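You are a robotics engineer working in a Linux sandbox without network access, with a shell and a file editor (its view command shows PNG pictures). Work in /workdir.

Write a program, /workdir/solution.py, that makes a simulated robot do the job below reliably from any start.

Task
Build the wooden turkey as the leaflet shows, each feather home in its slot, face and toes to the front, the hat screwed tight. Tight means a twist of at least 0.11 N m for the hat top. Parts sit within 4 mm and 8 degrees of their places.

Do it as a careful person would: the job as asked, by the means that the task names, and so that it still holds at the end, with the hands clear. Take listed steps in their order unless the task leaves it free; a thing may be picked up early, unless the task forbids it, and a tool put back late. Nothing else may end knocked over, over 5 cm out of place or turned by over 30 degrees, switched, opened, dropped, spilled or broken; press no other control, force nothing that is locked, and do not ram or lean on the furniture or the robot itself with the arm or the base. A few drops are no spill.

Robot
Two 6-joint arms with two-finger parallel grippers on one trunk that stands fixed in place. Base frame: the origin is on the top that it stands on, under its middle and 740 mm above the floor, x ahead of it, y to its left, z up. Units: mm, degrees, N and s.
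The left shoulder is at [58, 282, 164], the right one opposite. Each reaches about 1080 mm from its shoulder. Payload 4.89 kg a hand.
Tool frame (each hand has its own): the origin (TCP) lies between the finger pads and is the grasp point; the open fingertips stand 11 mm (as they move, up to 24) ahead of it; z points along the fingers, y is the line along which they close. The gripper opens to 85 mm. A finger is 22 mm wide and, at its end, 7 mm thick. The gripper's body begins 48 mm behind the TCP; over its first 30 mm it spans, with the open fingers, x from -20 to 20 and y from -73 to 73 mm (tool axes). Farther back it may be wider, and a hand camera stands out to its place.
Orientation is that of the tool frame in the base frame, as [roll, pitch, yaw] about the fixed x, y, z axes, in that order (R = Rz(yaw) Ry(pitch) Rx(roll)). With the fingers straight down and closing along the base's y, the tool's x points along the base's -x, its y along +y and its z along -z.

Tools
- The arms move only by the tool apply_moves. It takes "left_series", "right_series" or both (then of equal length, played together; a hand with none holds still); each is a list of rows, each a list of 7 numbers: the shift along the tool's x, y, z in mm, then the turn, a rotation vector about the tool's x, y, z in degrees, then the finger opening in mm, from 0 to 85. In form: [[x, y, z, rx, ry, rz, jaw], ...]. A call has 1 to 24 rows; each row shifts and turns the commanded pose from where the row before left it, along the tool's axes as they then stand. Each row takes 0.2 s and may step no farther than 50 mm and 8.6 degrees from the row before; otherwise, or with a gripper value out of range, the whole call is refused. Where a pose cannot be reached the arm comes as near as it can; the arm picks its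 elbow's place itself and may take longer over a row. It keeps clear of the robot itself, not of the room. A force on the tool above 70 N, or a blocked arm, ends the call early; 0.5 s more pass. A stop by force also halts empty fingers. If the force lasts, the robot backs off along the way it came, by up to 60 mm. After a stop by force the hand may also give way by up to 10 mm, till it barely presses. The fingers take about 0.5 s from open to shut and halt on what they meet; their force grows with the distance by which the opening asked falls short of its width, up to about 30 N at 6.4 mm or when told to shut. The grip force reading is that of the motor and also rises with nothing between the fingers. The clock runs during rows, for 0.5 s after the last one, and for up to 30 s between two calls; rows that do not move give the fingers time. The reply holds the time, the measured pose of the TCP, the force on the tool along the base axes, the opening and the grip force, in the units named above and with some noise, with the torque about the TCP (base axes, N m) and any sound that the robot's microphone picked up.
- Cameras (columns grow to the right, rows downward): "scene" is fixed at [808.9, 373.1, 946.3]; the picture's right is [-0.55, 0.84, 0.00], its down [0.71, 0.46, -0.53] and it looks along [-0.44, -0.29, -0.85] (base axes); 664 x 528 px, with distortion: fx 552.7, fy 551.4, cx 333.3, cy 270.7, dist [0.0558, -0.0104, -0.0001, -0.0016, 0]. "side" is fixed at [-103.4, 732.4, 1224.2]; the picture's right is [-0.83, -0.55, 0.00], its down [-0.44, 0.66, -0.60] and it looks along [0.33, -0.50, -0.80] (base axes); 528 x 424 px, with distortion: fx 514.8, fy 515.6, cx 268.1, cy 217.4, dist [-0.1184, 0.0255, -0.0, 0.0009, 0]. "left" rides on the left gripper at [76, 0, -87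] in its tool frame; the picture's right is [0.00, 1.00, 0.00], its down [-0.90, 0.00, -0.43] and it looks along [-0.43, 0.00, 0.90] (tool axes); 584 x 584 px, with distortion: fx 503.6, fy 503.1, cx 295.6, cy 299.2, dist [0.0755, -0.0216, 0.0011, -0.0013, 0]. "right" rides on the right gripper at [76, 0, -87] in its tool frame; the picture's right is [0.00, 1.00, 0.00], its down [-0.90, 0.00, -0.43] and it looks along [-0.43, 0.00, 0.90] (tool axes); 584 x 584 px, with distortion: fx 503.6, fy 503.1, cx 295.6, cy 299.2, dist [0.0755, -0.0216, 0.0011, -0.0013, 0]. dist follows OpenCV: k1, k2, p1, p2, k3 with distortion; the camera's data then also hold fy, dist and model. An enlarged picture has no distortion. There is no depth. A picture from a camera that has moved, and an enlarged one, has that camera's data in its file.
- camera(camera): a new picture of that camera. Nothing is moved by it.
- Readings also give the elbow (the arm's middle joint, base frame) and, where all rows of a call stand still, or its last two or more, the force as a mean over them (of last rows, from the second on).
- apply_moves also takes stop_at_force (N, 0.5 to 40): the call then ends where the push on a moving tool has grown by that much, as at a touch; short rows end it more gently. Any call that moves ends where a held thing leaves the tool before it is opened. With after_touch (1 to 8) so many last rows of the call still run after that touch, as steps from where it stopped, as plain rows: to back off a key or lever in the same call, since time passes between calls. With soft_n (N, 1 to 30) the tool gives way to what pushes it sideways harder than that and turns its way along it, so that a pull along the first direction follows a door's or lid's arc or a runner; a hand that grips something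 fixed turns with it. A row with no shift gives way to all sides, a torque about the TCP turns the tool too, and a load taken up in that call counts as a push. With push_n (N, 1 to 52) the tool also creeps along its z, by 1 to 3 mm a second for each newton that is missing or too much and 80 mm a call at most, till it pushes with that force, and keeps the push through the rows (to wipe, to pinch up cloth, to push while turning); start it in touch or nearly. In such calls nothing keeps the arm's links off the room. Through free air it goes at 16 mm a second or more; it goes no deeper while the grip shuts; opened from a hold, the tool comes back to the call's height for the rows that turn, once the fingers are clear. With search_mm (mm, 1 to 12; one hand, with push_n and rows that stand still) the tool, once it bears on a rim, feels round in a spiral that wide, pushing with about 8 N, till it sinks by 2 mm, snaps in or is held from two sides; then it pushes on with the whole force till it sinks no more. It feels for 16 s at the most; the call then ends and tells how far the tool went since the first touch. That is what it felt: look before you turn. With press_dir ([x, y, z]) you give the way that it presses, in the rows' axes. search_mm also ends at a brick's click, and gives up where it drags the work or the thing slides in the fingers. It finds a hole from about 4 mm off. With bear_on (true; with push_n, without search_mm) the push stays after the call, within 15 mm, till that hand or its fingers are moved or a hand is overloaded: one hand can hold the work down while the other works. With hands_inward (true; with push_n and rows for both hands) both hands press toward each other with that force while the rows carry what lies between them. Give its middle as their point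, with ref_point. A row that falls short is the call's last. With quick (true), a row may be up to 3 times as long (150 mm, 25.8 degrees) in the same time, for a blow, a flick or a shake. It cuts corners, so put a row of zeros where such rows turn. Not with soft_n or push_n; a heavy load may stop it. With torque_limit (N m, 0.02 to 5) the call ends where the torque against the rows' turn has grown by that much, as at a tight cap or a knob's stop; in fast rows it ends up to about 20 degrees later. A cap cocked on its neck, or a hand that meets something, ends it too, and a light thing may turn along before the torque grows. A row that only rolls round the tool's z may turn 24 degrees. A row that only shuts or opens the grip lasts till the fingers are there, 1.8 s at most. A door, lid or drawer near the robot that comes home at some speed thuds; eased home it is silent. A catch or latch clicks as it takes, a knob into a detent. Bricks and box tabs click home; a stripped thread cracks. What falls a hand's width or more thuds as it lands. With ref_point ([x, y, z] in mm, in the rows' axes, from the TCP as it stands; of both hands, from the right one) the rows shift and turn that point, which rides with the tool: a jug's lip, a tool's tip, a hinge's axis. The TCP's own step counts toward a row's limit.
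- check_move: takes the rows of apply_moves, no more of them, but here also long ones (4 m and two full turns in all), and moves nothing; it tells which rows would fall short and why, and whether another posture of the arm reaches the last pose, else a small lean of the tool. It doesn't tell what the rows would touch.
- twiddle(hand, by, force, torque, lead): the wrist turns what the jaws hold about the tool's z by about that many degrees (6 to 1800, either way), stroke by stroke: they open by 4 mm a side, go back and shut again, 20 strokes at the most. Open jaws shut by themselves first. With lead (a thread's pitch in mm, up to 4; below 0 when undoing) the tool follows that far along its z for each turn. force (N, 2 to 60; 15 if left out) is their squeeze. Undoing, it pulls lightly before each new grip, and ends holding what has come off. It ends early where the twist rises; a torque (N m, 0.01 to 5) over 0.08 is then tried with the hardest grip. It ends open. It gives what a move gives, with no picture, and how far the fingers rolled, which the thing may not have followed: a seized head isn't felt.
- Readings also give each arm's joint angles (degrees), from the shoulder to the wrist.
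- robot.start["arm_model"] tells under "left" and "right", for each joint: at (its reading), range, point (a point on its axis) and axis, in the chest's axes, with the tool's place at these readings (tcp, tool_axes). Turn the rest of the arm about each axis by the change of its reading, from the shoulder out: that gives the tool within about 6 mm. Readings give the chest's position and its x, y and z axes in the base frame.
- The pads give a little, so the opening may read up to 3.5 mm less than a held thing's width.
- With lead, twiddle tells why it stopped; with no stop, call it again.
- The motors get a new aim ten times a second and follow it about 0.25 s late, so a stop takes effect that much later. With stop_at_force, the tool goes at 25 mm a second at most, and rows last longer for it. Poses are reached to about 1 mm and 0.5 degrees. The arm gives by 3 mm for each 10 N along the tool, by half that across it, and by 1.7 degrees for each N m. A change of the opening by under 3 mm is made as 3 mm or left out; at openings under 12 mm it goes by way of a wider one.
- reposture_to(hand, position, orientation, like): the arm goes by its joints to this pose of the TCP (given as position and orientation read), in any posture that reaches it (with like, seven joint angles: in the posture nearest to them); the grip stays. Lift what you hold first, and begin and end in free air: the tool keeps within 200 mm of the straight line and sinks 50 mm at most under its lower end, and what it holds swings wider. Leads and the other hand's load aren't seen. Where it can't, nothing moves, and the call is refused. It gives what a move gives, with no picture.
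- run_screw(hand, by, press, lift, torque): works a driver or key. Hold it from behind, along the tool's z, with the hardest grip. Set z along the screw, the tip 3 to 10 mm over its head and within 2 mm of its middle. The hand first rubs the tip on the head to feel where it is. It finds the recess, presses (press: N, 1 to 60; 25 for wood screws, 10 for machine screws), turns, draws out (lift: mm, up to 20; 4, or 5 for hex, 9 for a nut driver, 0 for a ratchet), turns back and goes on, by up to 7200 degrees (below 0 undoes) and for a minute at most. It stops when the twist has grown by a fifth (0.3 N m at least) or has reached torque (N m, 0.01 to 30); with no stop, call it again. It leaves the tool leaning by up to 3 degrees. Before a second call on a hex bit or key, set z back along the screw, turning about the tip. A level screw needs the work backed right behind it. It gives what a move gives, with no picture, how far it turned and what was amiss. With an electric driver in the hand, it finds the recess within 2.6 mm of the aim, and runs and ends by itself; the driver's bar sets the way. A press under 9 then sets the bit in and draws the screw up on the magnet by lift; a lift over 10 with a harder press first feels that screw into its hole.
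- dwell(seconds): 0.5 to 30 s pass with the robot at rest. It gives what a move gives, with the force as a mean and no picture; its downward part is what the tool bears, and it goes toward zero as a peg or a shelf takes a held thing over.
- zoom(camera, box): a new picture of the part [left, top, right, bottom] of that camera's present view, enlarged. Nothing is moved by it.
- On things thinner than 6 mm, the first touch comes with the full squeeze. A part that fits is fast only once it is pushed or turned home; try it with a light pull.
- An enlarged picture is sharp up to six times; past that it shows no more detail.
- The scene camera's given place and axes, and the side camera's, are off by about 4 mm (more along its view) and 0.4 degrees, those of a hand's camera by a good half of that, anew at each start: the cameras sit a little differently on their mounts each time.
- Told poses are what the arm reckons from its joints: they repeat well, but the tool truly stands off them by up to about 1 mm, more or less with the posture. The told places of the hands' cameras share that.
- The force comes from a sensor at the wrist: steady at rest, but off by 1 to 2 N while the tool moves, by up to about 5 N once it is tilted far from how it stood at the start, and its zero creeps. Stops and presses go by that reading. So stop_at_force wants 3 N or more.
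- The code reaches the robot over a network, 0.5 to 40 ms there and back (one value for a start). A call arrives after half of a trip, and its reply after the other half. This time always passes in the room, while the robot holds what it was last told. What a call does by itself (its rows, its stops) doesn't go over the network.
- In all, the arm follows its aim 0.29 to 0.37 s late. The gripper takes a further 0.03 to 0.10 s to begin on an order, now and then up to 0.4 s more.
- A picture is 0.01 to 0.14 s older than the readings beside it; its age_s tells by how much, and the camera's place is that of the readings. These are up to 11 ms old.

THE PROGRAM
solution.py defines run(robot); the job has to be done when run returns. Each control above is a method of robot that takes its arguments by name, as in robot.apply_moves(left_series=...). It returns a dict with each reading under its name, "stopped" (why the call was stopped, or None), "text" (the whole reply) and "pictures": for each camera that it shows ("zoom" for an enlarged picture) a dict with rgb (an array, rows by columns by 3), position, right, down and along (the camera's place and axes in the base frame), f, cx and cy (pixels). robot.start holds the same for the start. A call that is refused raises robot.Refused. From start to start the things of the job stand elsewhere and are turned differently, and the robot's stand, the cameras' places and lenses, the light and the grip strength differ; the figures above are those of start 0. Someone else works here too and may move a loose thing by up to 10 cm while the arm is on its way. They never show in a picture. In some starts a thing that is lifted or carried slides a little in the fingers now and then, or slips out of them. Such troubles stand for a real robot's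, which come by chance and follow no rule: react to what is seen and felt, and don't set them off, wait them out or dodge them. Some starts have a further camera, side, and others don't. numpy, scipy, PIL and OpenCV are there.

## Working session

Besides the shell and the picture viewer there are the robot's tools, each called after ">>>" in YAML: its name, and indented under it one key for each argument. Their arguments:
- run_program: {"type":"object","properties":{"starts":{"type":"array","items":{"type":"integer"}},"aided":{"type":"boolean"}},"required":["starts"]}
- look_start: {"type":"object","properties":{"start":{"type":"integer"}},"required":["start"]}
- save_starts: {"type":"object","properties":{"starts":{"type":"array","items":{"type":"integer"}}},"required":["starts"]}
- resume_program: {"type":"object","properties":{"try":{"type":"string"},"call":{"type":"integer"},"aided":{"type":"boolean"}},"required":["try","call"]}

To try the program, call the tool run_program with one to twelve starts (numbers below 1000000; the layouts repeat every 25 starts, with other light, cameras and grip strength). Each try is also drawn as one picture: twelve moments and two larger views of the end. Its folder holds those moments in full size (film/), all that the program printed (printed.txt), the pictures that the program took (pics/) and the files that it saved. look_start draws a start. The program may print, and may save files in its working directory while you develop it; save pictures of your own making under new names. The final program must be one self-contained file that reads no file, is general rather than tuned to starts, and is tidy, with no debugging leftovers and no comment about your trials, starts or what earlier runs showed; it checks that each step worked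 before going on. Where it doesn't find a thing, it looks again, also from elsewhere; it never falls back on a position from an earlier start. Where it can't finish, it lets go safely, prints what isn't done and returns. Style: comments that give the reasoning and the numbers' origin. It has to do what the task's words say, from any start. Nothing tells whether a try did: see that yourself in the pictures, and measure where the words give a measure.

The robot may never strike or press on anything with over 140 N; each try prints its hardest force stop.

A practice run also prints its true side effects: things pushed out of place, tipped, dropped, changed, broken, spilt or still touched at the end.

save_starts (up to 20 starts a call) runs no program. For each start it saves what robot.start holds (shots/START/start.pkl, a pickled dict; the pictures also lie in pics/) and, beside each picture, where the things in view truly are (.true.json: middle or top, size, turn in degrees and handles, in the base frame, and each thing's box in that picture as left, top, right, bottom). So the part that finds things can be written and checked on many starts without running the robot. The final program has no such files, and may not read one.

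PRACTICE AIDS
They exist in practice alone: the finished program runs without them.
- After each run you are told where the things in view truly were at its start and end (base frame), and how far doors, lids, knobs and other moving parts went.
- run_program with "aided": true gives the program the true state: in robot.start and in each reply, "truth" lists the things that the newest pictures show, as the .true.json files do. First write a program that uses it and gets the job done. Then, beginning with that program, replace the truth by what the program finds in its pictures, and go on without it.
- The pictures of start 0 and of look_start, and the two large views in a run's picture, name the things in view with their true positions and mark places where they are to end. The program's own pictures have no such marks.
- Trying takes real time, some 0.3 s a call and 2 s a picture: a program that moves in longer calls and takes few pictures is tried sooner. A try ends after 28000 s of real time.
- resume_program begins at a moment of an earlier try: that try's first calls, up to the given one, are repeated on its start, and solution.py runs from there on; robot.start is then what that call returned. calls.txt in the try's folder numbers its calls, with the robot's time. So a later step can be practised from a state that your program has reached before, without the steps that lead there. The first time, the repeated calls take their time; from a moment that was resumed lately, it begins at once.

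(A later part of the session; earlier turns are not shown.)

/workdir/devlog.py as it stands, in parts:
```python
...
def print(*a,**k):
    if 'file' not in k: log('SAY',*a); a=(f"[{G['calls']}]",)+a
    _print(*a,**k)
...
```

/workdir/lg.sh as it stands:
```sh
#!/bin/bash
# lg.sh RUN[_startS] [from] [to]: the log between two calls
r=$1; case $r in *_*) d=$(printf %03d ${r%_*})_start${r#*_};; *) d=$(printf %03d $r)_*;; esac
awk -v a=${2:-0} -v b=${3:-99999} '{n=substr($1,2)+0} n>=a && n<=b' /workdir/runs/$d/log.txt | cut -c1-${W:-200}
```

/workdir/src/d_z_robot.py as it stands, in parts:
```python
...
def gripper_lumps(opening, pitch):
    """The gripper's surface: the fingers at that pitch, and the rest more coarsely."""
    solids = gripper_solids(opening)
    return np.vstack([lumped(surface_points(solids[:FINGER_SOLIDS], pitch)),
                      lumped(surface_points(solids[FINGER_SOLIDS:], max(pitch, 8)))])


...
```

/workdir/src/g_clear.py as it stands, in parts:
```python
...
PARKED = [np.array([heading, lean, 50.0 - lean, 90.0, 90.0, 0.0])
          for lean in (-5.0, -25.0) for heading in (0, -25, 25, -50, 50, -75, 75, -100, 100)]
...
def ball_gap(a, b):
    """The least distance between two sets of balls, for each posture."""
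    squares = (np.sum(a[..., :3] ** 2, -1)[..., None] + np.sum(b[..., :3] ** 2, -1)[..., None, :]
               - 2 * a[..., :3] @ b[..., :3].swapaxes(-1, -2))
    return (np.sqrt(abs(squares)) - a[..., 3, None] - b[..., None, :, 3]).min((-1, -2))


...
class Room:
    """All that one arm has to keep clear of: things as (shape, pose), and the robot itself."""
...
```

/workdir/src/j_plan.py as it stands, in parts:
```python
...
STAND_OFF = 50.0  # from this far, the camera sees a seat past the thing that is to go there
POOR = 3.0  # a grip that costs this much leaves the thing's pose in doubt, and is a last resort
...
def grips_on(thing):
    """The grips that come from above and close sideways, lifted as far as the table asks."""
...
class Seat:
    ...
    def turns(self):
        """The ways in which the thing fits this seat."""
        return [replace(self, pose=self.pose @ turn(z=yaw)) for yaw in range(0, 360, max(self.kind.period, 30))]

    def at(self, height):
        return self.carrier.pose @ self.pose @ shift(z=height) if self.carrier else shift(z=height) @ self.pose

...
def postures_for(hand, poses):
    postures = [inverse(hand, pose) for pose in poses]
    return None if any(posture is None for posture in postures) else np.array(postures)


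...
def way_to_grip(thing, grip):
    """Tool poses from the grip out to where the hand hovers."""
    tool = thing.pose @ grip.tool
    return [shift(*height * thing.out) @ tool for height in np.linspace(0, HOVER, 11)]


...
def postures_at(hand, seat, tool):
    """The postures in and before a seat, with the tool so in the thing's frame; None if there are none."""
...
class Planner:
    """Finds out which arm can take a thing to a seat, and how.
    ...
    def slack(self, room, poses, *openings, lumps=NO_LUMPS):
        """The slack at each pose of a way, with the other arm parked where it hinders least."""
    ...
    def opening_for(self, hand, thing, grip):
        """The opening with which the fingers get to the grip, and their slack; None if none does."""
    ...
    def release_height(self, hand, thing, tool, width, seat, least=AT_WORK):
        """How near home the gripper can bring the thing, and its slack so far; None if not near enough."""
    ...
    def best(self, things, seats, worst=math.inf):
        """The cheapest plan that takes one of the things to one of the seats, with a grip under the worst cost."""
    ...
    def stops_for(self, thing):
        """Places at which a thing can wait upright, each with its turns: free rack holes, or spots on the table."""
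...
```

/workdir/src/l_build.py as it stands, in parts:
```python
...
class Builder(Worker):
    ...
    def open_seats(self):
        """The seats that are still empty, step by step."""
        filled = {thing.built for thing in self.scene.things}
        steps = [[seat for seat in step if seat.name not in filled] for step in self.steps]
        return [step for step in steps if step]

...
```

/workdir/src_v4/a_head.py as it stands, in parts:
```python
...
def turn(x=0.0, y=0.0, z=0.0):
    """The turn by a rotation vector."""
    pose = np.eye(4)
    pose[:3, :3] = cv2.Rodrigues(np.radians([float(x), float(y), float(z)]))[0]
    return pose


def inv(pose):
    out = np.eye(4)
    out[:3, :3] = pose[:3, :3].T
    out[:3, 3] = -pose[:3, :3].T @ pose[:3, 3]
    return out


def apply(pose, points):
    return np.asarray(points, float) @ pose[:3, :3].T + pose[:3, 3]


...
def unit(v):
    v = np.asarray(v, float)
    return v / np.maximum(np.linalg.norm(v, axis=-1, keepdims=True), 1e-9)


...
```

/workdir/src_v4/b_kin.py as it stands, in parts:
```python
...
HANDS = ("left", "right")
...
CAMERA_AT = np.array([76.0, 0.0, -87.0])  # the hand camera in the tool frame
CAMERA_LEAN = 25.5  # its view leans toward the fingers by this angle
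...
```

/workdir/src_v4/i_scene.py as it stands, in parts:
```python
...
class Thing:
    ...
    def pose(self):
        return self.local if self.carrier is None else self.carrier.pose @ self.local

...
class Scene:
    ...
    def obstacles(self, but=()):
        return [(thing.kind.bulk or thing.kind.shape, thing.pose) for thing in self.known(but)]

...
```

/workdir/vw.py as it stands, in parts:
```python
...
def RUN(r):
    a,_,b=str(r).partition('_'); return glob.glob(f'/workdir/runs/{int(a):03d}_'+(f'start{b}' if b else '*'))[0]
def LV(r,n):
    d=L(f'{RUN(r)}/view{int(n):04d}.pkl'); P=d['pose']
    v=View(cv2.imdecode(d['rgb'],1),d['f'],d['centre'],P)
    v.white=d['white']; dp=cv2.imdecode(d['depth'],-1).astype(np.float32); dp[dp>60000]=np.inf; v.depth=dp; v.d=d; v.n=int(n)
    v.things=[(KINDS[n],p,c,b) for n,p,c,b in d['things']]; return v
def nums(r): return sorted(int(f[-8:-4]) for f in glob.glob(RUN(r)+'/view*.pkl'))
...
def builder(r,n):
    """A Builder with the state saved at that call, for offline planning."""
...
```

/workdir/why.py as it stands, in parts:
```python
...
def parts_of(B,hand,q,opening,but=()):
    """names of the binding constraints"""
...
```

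```bash
cd /workdir; W=150 ./lg.sh 36_57 172 196 ; echo; W=150 ./lg.sh 36_60 222 240; echo;  W=130 ./lg.sh 36_52 166 390 | grep -v "follow\|search\|FALLEN\|LOOK\|jaw" | head -60
```

```text
[173 268s]   sight thing 0.61 n268 [ 0.7  0.   0.1  0.3 -0.1 -0.8] tip 1.6
[176 270s]   sight thing 0.62 n268 [ 0.  -0.   0.  -0.1 -0.1 -0. ] tip 0.2
[178 273s]   feel short 3.0 F [ 0.4 -0.5  2.4]
[178 273s]   sink None to 0: -1.0
[179 274s]   jaw 43 -> 41.5 twist before -0.03
[180 275s] LOOK FOR long orange feather
[184 282s]  search long orange feather 0.45 (191,275,-0;-83) views 2
[184 282s]   follow long orange feather True 0.52 n151 s0.44 [ -1.  -19.8  96.7]
[184 282s]   looked: missing False (191,275,0;-83)
[184 282s] PICK long orange feather right (191,275,0;-83) for long orange feather in slot 6 grip cost 0.0 w 8 open 28 cpu 52
[187 291s]  search long orange feather 0.45 (192,349,0;89) views 1
[187 291s]   follow long orange feather True 0.55 n81 s0.41 [-74.    9.6 171.9]
[187 291s] SAY Trying again: the long orange feather has been moved.
[188 292s] PICK long orange feather right (192,349,0;89) for long orange feather in slot 6 grip cost 0.3 w 8 open 28 cpu 53
[191 298s]  search long orange feather 0.37 (184,309,0;-96) views 1
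[191 298s]   follow long orange feather True 0.56 n106 s0.40 [-40.3   7.  177.5]
[191 298s] SAY Trying again: the long orange feather has been moved.
[192 300s] PICK long orange feather right (184,309,0;-94) for long orange feather in slot 6 grip cost 0.0 w 8 open 28 cpu 53
[195 306s]  search long orange feather 0.48 (194,356,0;-96) views 1
[195 306s]   follow long orange feather True 0.58 n83 s0.45 [-46.4   7.5  -3.4]
[195 306s] SAY Trying again: the long orange feather has been moved.
[196 308s] PICK long orange feather right (195,355,0;-97) for long orange feather in slot 6 grip cost 1.0 w 8 open 28 cpu 54

[223 362s]   sight thing 0.66 n256 [ 0.3  0.4  0.  -0.1 -0.1 -0. ] tip 0.5
[225 365s]   feel short 3.7 F [ 1.4 -1.8  5.1]
[225 365s]   sink None to 0: -0.3
[226 366s]   jaw 43 -> 41.6 twist before 0.02
[227 367s] LOOK FOR long yellow feather
[230 372s]  search long yellow feather 0.50 (246,285,0;-98) views 2
[230 372s]   follow long yellow feather True 0.55 n177 s0.49 [13.8 66.1 81.6]
[230 372s]   looked: missing False (246,284,0;-98)
[230 372s] PICK long yellow feather left (246,284,0;-98) for long yellow feather in slot 5 grip cost 0.5 w 8 open 28 cpu 85
[232 376s]  search long yellow feather 0.46 (252,289,0;-80) views 1
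[232 376s]   follow long yellow feather True 0.52 n101 s0.42 [-5.5  5.7 14.9]
[232 376s] SAY Trying again: the long yellow feather has been moved.
[233 377s] PICK long yellow feather right (253,288,0;-84) for long yellow feather in slot 5 grip cost 0.0 w 8 open 28 cpu 85
[236 386s]  search long yellow feather 0.43 (248,296,0;84) views 1
[236 386s]   follow long yellow feather True 0.45 n95 s0.36 [-16.7  -2.7 168.5]
[236 386s] SAY Trying again: the long yellow feather has been moved.
[237 387s] PICK long yellow feather right (248,305,0;85) for long yellow feather in slot 5 grip cost 0.0 w 8 open 28 cpu 86
[239 392s]  search long yellow feather 0.48 (247,263,0;91) views 1
[239 392s]   follow long yellow feather True 0.47 n81 s0.37 [-49.7  -3.5   5. ]
[239 392s] SAY Trying again: the long yellow feather has been moved.
[240 394s] PICK long yellow feather right (247,255,0;90) for long yellow feather in slot 5 grip cost 0.5 w 8 open 28 cpu 86

[166 295s] SAY Trying again: DEV DROP of the long green feather.
[173 306s]   way left None 0.5s
[173 306s]   way left 4 0.2s
[178 326s]   looked: missing False (232,191,4;-82 up-0.00)
[178 326s] PICK long orange feather left (177,83,4;74 up0.00) for None grip cost 10.6 w 10 open 30 cpu 94
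[178 326s]   way right None 0.2s
[178 326s]   way right None 0.1s
[178 326s]   way right None 0.2s
[178 326s]   way right None 0.1s
[178 326s]   way right None 0.2s
[178 326s]   way right None 0.2s
[178 326s]   way right None 0.2s
[178 326s]   way right None 0.0s
[178 326s]   way right None 0.1s
[178 326s]   way right None 0.2s
[178 326s]   way right None 0.3s
[178 326s]   way right None 0.1s
[178 326s]   way right None 0.3s
[178 326s]   way right None 0.3s
[178 326s]   way right None 0.1s
[178 326s]   way right None 0.3s
[178 326s]   way right None 0.3s
[178 326s]   way right None 2.1s
[178 326s]   way right None 0.2s
[178 326s]   way right None 0.1s
[178 326s]   way right None 0.2s
[178 326s]   way right None 0.1s
[178 326s]   way right None 0.2s
[178 326s]   way right None 0.2s
[178 326s]   way right None 0.2s
[178 326s]   way right None 0.2s
[178 326s]   way right None 0.3s
[178 326s]   way right None 0.3s
[178 326s]   way right None 0.3s
[178 326s]   way right None 0.1s
[178 326s]   way right None 0.3s
[178 326s]   way right None 0.3s
[178 326s]   way right None 0.1s
[178 326s]   way right None 0.1s
[178 326s]   way right None 2.3s
[178 326s]   way right None 0.2s
[178 326s]   way right None 0.2s
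[178 326s]   way right None 0.2s
[178 326s]   way right None 0.1s
[178 326s]   way right None 0.2s
[178 326s]   way right None 0.2s
[178 326s]   way right None 0.2s
[178 326s]   way right None 0.0s
[178 326s]   way right None 0.1s
[178 326s]   way right None 0.2s
[178 326s]   way right None 0.3s
[178 326s]   way right None 0.1s
[178 326s]   way right None 0.3s
[178 326s]   way right None 0.3s
[178 326s]   way right None 0.1s
[178 326s]   way right None 0.3s
[178 326s]   way right None 0.3s
[178 326s]   way right None 2.2s
[178 326s]   way left None 0.4s
[179 357s]   way right None 0.2s
```

```bash
cd /workdir && F='follow\|search\|FALLEN\|LOOK\|jaw\|way \|in seat'; W=150 ./lg.sh 36_57 150 180 | grep -v "$F"; echo; W=150 ./lg.sh 36_60 130 226 | grep -v "$F" | tail -22; echo;  W=130 ./lg.sh 36_52 179 390 | grep -v "$F\|feel\|sight" | head -50
```

```text
[153 237s]   sight thing 0.86 n149 [-0.2  0.  -0.   0.1  0.  -0. ] tip 0.3
[156 238s]   sight thing 0.78 n150 [-0.7 -0.3 -0.  -0.1  0.1 -0.1] tip 0.5
[158 242s]   feel short 3.9 F [-0.2 -0.3  1. ]
[158 242s]   sink long green feather in slot 4 to 0: -0.1
[162 245s] PICK long orange feather left (221,588,4;105 up0.01) for None grip cost 5.5 w 36.0 open 56 cpu 51
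[168 262s]   feel short 0.6 F [ 0.5 -0.1  0.6]
[173 268s]   sight thing 0.61 n268 [ 0.7  0.   0.1  0.3 -0.1 -0.8] tip 1.6
[176 270s]   sight thing 0.62 n268 [ 0.  -0.   0.  -0.1 -0.1 -0. ] tip 0.2
[178 273s]   feel short 3.0 F [ 0.4 -0.5  2.4]
[178 273s]   sink None to 0: -1.0

[164 275s] SAY Trying again: the collar is not where it was.
[168 279s]   looked: missing False (203,222,0;41)
[168 279s] PICK long orange feather right (322,291,4;-97 up0.00) for None grip cost 6.3 w 36.0 open 56 cpu 78
[174 296s]   feel short 0.5 F [1.2 0.7 0. ]
[179 304s]   sight thing 0.78 n276 [ 0.3 -0.  -0.   0.1  0.2 -0.3] tip 0.7
[182 305s]   sight thing 0.78 n278 [0.2 0.2 0.  0.  0.1 0. ] tip 0.4
[184 308s]   feel short 4.6 F [-4.7 -1.  -2.6]
[184 308s]   sink None to 0: 0.7
[189 313s]   looked: missing False (16,176,0;-90)
[189 313s] PICK long orange feather right (16,176,0;-90) for long orange feather in slot 6 grip cost 0.3 w 8 open 28 cpu 78
[194 321s]   feel short 0.7 F [0.1 1.2 0.1]
[199 328s]   sight thing 0.55 n85 [ 0.4 -0.3  0.   0.1  0.1 -0.2] tip 0.7
[202 329s]   sight thing 0.59 n85 [-0.2 -0.1 -0.   0.1  0.   0.1] tip 0.3
[204 333s]   feel short 5.1 F [-0.1 -1.6 -1.3]
[205 334s]   feel short 5.0 F [-0.5 -1.8 -1.3]
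[205 334s]   sink long orange feather in slot 6 to 0: 1.0
[209 337s] PICK long yellow feather left (434,135,5;64 up-0.01) for None grip cost 5.6 w 36.0 open 56 cpu 83
[215 353s]   feel short 0.3 F [-0.4  1.   1.8]
[220 360s]   sight thing 0.65 n255 [ 0.  -0.4  0.  -0.  -0.1  0.8] tip 0.9
[223 362s]   sight thing 0.66 n256 [ 0.3  0.4  0.  -0.1 -0.1 -0. ] tip 0.5
[225 365s]   feel short 3.7 F [ 1.4 -1.8  5.1]
[225 365s]   sink None to 0: -0.3

[179 357s] SAY Trying again: the left arm finds no free way.
[179 357s] PICK long orange feather left (177,83,4;74 up0.00) for None grip cost 10.6 w 10 open 30 cpu 134
[180 388s] SAY Trying again: the left arm finds no free way.
[180 388s] PICK long orange feather left (177,83,4;74 up0.00) for None grip cost 10.6 w 10 open 30 cpu 174
[181 419s] SAY Trying again: the left arm finds no free way.
[181 419s] PICK long orange feather right (177,83,4;74 up0.00) for None grip cost 10.6 w 10 open 30 cpu 211
[196 458s]   sink None to 0: 0.2
[201 463s]   looked: missing False (557,-47,4;45 up0.00)
[201 463s] PICK long orange feather left (557,-47,4;45 up0.00) for None grip cost 9.4 w 36.0 open 56 cpu 220
[217 493s]   sink None to 0: 1.4
[223 505s]   looked: missing False (558,-48,4;45 up0.00)
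[223 505s] PICK long orange feather right (558,-48,4;45 up0.00) for None grip cost 10.6 w 10 open 30 cpu 228
[238 527s]   sink None to 0: 0.7
[243 533s]   looked: missing False (556,-47,4;45 up0.00)
[243 533s] PICK long orange feather left (556,-47,4;45 up0.00) for None grip cost 10.6 w 10 open 30 cpu 236
[259 561s]   sink None to 0: -0.4
[264 569s]   looked: missing False (557,-47,4;45 up0.00)
[264 569s] PICK long orange feather left (557,-47,4;45 up0.00) for None grip cost 9.4 w 36.0 open 56 cpu 244
[279 593s]   sink None to 0: 1.1
[285 604s]   looked: missing False (559,-49,4;45 up0.00)
[285 604s] PICK long orange feather right (559,-49,4;45 up0.00) for None grip cost 9.4 w 36.0 open 56 cpu 251
[300 628s]   sink None to 0: 0.7
[305 633s]   looked: missing False (558,-47,4;44 up0.00)
[305 633s] PICK long orange feather right (558,-47,4;44 up0.00) for None grip cost 10.6 w 10 open 30 cpu 258
[321 658s]   sink None to 0: -0.2
[327 667s]   looked: missing False (558,-46,4;45 up0.00)
[327 667s] PICK long orange feather right (558,-46,4;45 up0.00) for None grip cost 9.4 w 36.0 open 56 cpu 265
[342 688s]   sink None to 0: 1.3
[347 692s]   looked: missing False (557,-47,4;45 up0.00)
[347 692s] PICK long orange feather right (557,-47,4;45 up0.00) for None grip cost 10.6 w 10 open 30 cpu 272
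[363 718s]   sink None to 0: -0.2
[368 723s]   looked: missing False (556,-46,4;45 up0.00)
[368 723s] PICK long orange feather right (556,-46,4;45 up0.00) for None grip cost 11.7 w 36.0 open 56 cpu 279
[384 748s]   sink None to 0: 1.2
[388 757s] SAY Not done: long orange feather in slot 6, long yellow feather in slot 5, long green feather in slot 4, short purple 
```

```bash
cd /workdir && cat > y6.py <<'E'
from why import *
import sys
r,n,name=sys.argv[1:4]
st=sorted(int(f[-8:-4]) for f in glob.glob(RUN(r)+'/state*.pkl')); vs=[k for k in nums(r) if k>=int(n)][0]
B=builder(r,LV(r,vs).d['state']); th=[t for t in B.scene.things if t.fallen and name in t.kind.name][0]; print(th.pose[:3,3],th.pose[:3,2])
pl=Planner(B.scene,B.arms); seat=[s for s in B.open_seats()[0] if s.kind is th.kind][0]
gs=[g for g in grips_on(th) if abs((th.pose@g.tool)[2,3])<60]
ok=[]
for g in gs:
    o=[h for h in HANDS if postures_for(h,way_to_grip(th,g)[::10]) is not None and pl.opening_for(h,th,g)]
    hole=pl.stops_for(th)[0][0]; P=hole.at(hole.entry+STAND_OFF)@g.tool
    sight=math.degrees(math.acos(unit(apply(inv(P)@hole.at(hole.entry),np.zeros(3))-CAMERA_AT)@turn(y=-CAMERA_LEAN)[:3,2]))
    if o and g.width>10 and P[2,2]<-.15:
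        n=[sum(postures_at(h,s,g.tool) is not None for st in pl.stops_for(th) for s in st) for h in o]
        k=[sum(postures_at(h,s,g.tool) is not None and bool(pl.release_height(h,th,g.tool,g.width,s)) for st in pl.stops_for(th) for s in st) for h in o]
        print(o,f'cost {g.cost:.1f} toolz {P[2,2]:.2f} toolx {P[2,0]:.2f} sight {sight:.0f}',n,k)
print([[bool(pl.best([Thing(th.kind,s.pose,s.carrier)],seat.turns(),POOR)) for s in st] for st in pl.stops_for(th)])
E
python3 y6.py 36_52 203 orange
```

```text
Traceback (most recent call last):
  File "/workdir/y6.py", line 5, in <module>
    B=builder(r,LV(r,vs).d['state']); th=[t for t in B.scene.things if t.fallen and name in t.kind.name][0]; print(th.pose[:3,3],th.pose[:3,2])
                                         ~~~~~~~~~~~~~~~~~~~~~~~~~~~~~~~~~~~~~~~~~~~~~~~~~~~~~~~~~~~~~~~^^^
IndexError: list index out of range
```

```bash
cd /workdir && sed -i 's/if t.fallen and name in t.kind.name/if t.carrier is None and name in t.kind.name/' y6.py && python3 y6.py 36_52 203 orange; python3 y6.py 36_60 210 yellow
```

```text
[557.08 -47.04   4.  ] [ 0.71 -0.71  0.  ]
[[True, True], [True, True], [True, True], [True, True], [True, True], [True, True], [True, True]]
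[434.01 135.4    4.73] [ 0.9  -0.44 -0.01]
['right'] cost 6.3 toolz -0.26 toolx 0.97 sight 31 [0] [0]
['right'] cost 7.3 toolz -0.26 toolx 0.97 sight 31 [0] [0]
['left', 'right'] cost 6.3 toolz -0.26 toolx -0.97 sight 52 [0, 0] [0, 0]
['left', 'right'] cost 7.3 toolz -0.26 toolx -0.97 sight 51 [0, 0] [0, 0]
['left'] cost 5.6 toolz -0.50 toolx -0.87 sight 42 [0] [0]
['left'] cost 6.6 toolz -0.50 toolx -0.87 sight 42 [0] [0]
[[True, True], [True, True], [True, True], [True, True], [True, True], [True, True], [True, True]]
```

```bash
cd /workdir && cat > y7.py <<'E'
from why import *
B=builder('36_52',179)
for a in B.arms: print(a.hand,a.joints,a.pose[:3,3],a.opening,a.jaw)
r=B.rig.arms['right']; l=B.rig.arms['left']
room=Room('right',B.scene.obstacles(),l.joints)
print('slack',room.slack([r.joints],gripper_lumps(85,10)),parts_of(B,'right',r.joints,85),'armgap',ball_gap(r.balls,l.balls))
print(room.slack(PARKED,gripper_lumps(85,10)))
E
python3 y7.py; F='follow\|search\|LOOK\|jaw\|way '; W=150 ./lg.sh 36_59 350 505 | grep -v "$F"
```

```text
left [ 74.6 -25.   74.9  89.8  89.3  -0.2] [ 21.7  44.3 680.2] 30 30
right [ 89.6  39.5  29.3  64.   98.5 119.8] [-33.5 296.  386.6] 85 85
slack [10.21] {} armgap 15.207241132639638
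[ 30.    30.    30.    30.    30.    30.   -67.6   30.   -79.15  30.    30.    30.    30.    30.    30.    17.25  30.    30.  ]
[350 495s] SAY Trying again: DEV DROP of the feet.
[354 500s]  FALLEN feet 0.70 (400,40,1;50) views 2
[357 507s]  FALLEN feet 0.69 (400,40,0;50) views 4
[360 515s]  FALLEN feet 0.57 (401,40,-0;50) views 6
[360 515s]   looked: missing False (401,40,0;50)
[360 515s] PICK feet left (401,40,0;50) for feet grip cost 0.0 w 56.5 open 76 cpu 90
[365 530s]   feel short 0.7 F [ 0.4 -1.   0.7]
[370 538s]   show other 0.43 n141 [-0.1 -0.   0.3  0.  -0.1  0. ] tip 0.3
[370 538s]   SHOWN [ 0.3  0.   0.8  0.  -0.1 -0. ]
[373 541s]   sight thing 0.64 n494 [-0.4 -0.2  0.  -0.   0.  -0. ] tip 0.4
[376 542s]   sight thing 0.56 n493 [ 0.  -0.2  0.  -0.   0.   0.1] tip 0.2
[378 546s]   feel short 46.7 F [ 0.2 -0.8  1.3]
[379 552s]   ! apply_moves the left tool went since the first touch: [-0.3, 0.5, -47.9] | stopped in row 2 (left hand): it sank and bears again, or is
[379 552s]   sink feet to 75: 73.5
[383 556s]   in seat feet 0.79 n272 [0.2 0.  0.1 0.1 1.2 0.5]
[383 556s] PICK body left (207,-169,0;-7) for body grip cost 0.0 w 58 open 78 cpu 92
[388 563s]   feel short 1.2 F [ 0.5 -1.2  0.4]
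[391 568s]   ! apply_moves heard: thud
[392 569s] SAY Trying again: DEV DROP of the body.
[397 580s]  FALLEN body 0.00  views 2
[417 605s]  FALLEN body 0.50 (-69,-57,28;-4 up-0.00) views 10
[420 612s]  FALLEN body 0.46 (-69,-57,27;-3 up0.00) views 12
[424 622s]  FALLEN body 0.46 (-68,-56,29;-3 up0.00) views 14
[424 622s]   looked: missing False (-68,-56,29;-3 up0.00)
[424 622s] PICK body left (-68,-56,29;-3 up0.00) for body grip cost 2.3 w 58 open 78 cpu 102
[429 635s]   feel short 0.6 F [ 2.5 -1.4  2.1]
[435 649s]   show other 0.46 n133 [-0.3  0.   0.2 -0.   0.   0. ] tip 0.3
[435 649s]   SHOWN [-0.   0.   1.   0.  -1.2 -0. ]
[437 653s] SAY Trying again: the stand is not where it was.
[442 663s]   looked: missing False (254,77,0;-85)
[446 670s]   sight thing 0.59 n167 [-1.2 -0.1  0.   0.  -0.   0.1] tip 1.3
[449 672s]   sight thing 0.59 n181 [ 0.1  0.  -0.  -0.  -0.   0.7] tip 0.3
[451 675s]   feel short 72.4 F [1.2 0.3 2. ]
[452 681s]   ! apply_moves the left tool went since the first touch: [-2.0, 1.6, -0.3] | stopped in row 2 (left hand): it sank and bears again, or is 
[453 682s]   feel short 71.5 F [ 1.8 -0.4  2.6]
[453 682s]   sink body to 40: 111.5
[453 682s] SAY Trying again: the body did not go in.
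[457 689s]   show other 0.47 n132 [-0.4  0.   0.7  0.  -0.   0. ] tip 0.8
[457 689s]   SHOWN [ 0.7 -0.  -1.  -0.  -3.5  0. ]
[460 693s]   sight thing 0.79 n178 [-0.1  0.1  0.   0.  -0.   1.2] tip 0.4
[463 695s]   sight thing 0.81 n180 [-0.2 -0.1  0.   0.  -0.  -0. ] tip 0.2
[465 699s]   feel short 92.6 F [ 3.5 -2.2  1.2]
[466 710s]   ! apply_moves the left tool went since the first touch: [-9.5, 2.1, -1.0]
[467 711s]   feel short 91.3 F [ 3.6 -2.3  1.6]
[467 711s]   sink body to 20: 111.3
[467 711s] SAY Trying again: the body did not go in.
[471 718s]   show other 0.47 n129 [-0.3  0.   0.7  0.  -0.   0. ] tip 0.7
[471 718s]   SHOWN [-1.4  0.  -1.8 -0.   1.8  0. ]
[474 721s]   sight thing 0.63 n160 [-0.2 -0.2  0.   0.  -0.   1.7] tip 0.3
[477 723s]   sight thing 0.69 n167 [-0.3  0.2  0.   0.  -0.  -0.7] tip 0.3
[479 726s]   feel short 92.4 F [ 0.6 -0.3  2.1]
[480 732s]   ! apply_moves the left tool went since the first touch: [-1.8, 1.6, 0.0] | stopped in row 2 (left hand): it sank and bears again, or is h
[481 733s]   feel short 92.3 F [1.  0.7 1.4]
[481 733s]   sink body to 20: 112.3
[481 733s] SAY Trying again: the body did not go in.
[485 738s]   show other 0.46 n127 [-0.2  0.   0.5  0.   0.   0. ] tip 0.5
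[485 738s]   SHOWN [-0.2  0.  -0.6  0.   1.6 -0. ]
[488 742s]   sight thing 0.74 n136 [-0.5  0.3  0.  -0.  -0.   0.1] tip 0.6
[491 743s]   sight thing 0.77 n137 [-0.1 -0.2  0.  -0.  -0.   0.2] tip 0.2
[493 746s]   feel short 4.5 F [-0.8  0.4  0.6]
[493 746s]   sink None to 0: 0.4
[499 757s]   looked: missing False (435,90,0;-22)
[499 757s] PICK body left (435,90,0;-22) for body grip cost 0.0 w 58 open 78 cpu 108
[505 768s]   feel short 0.6 F [ 0.8 -0.4  0.7]
```

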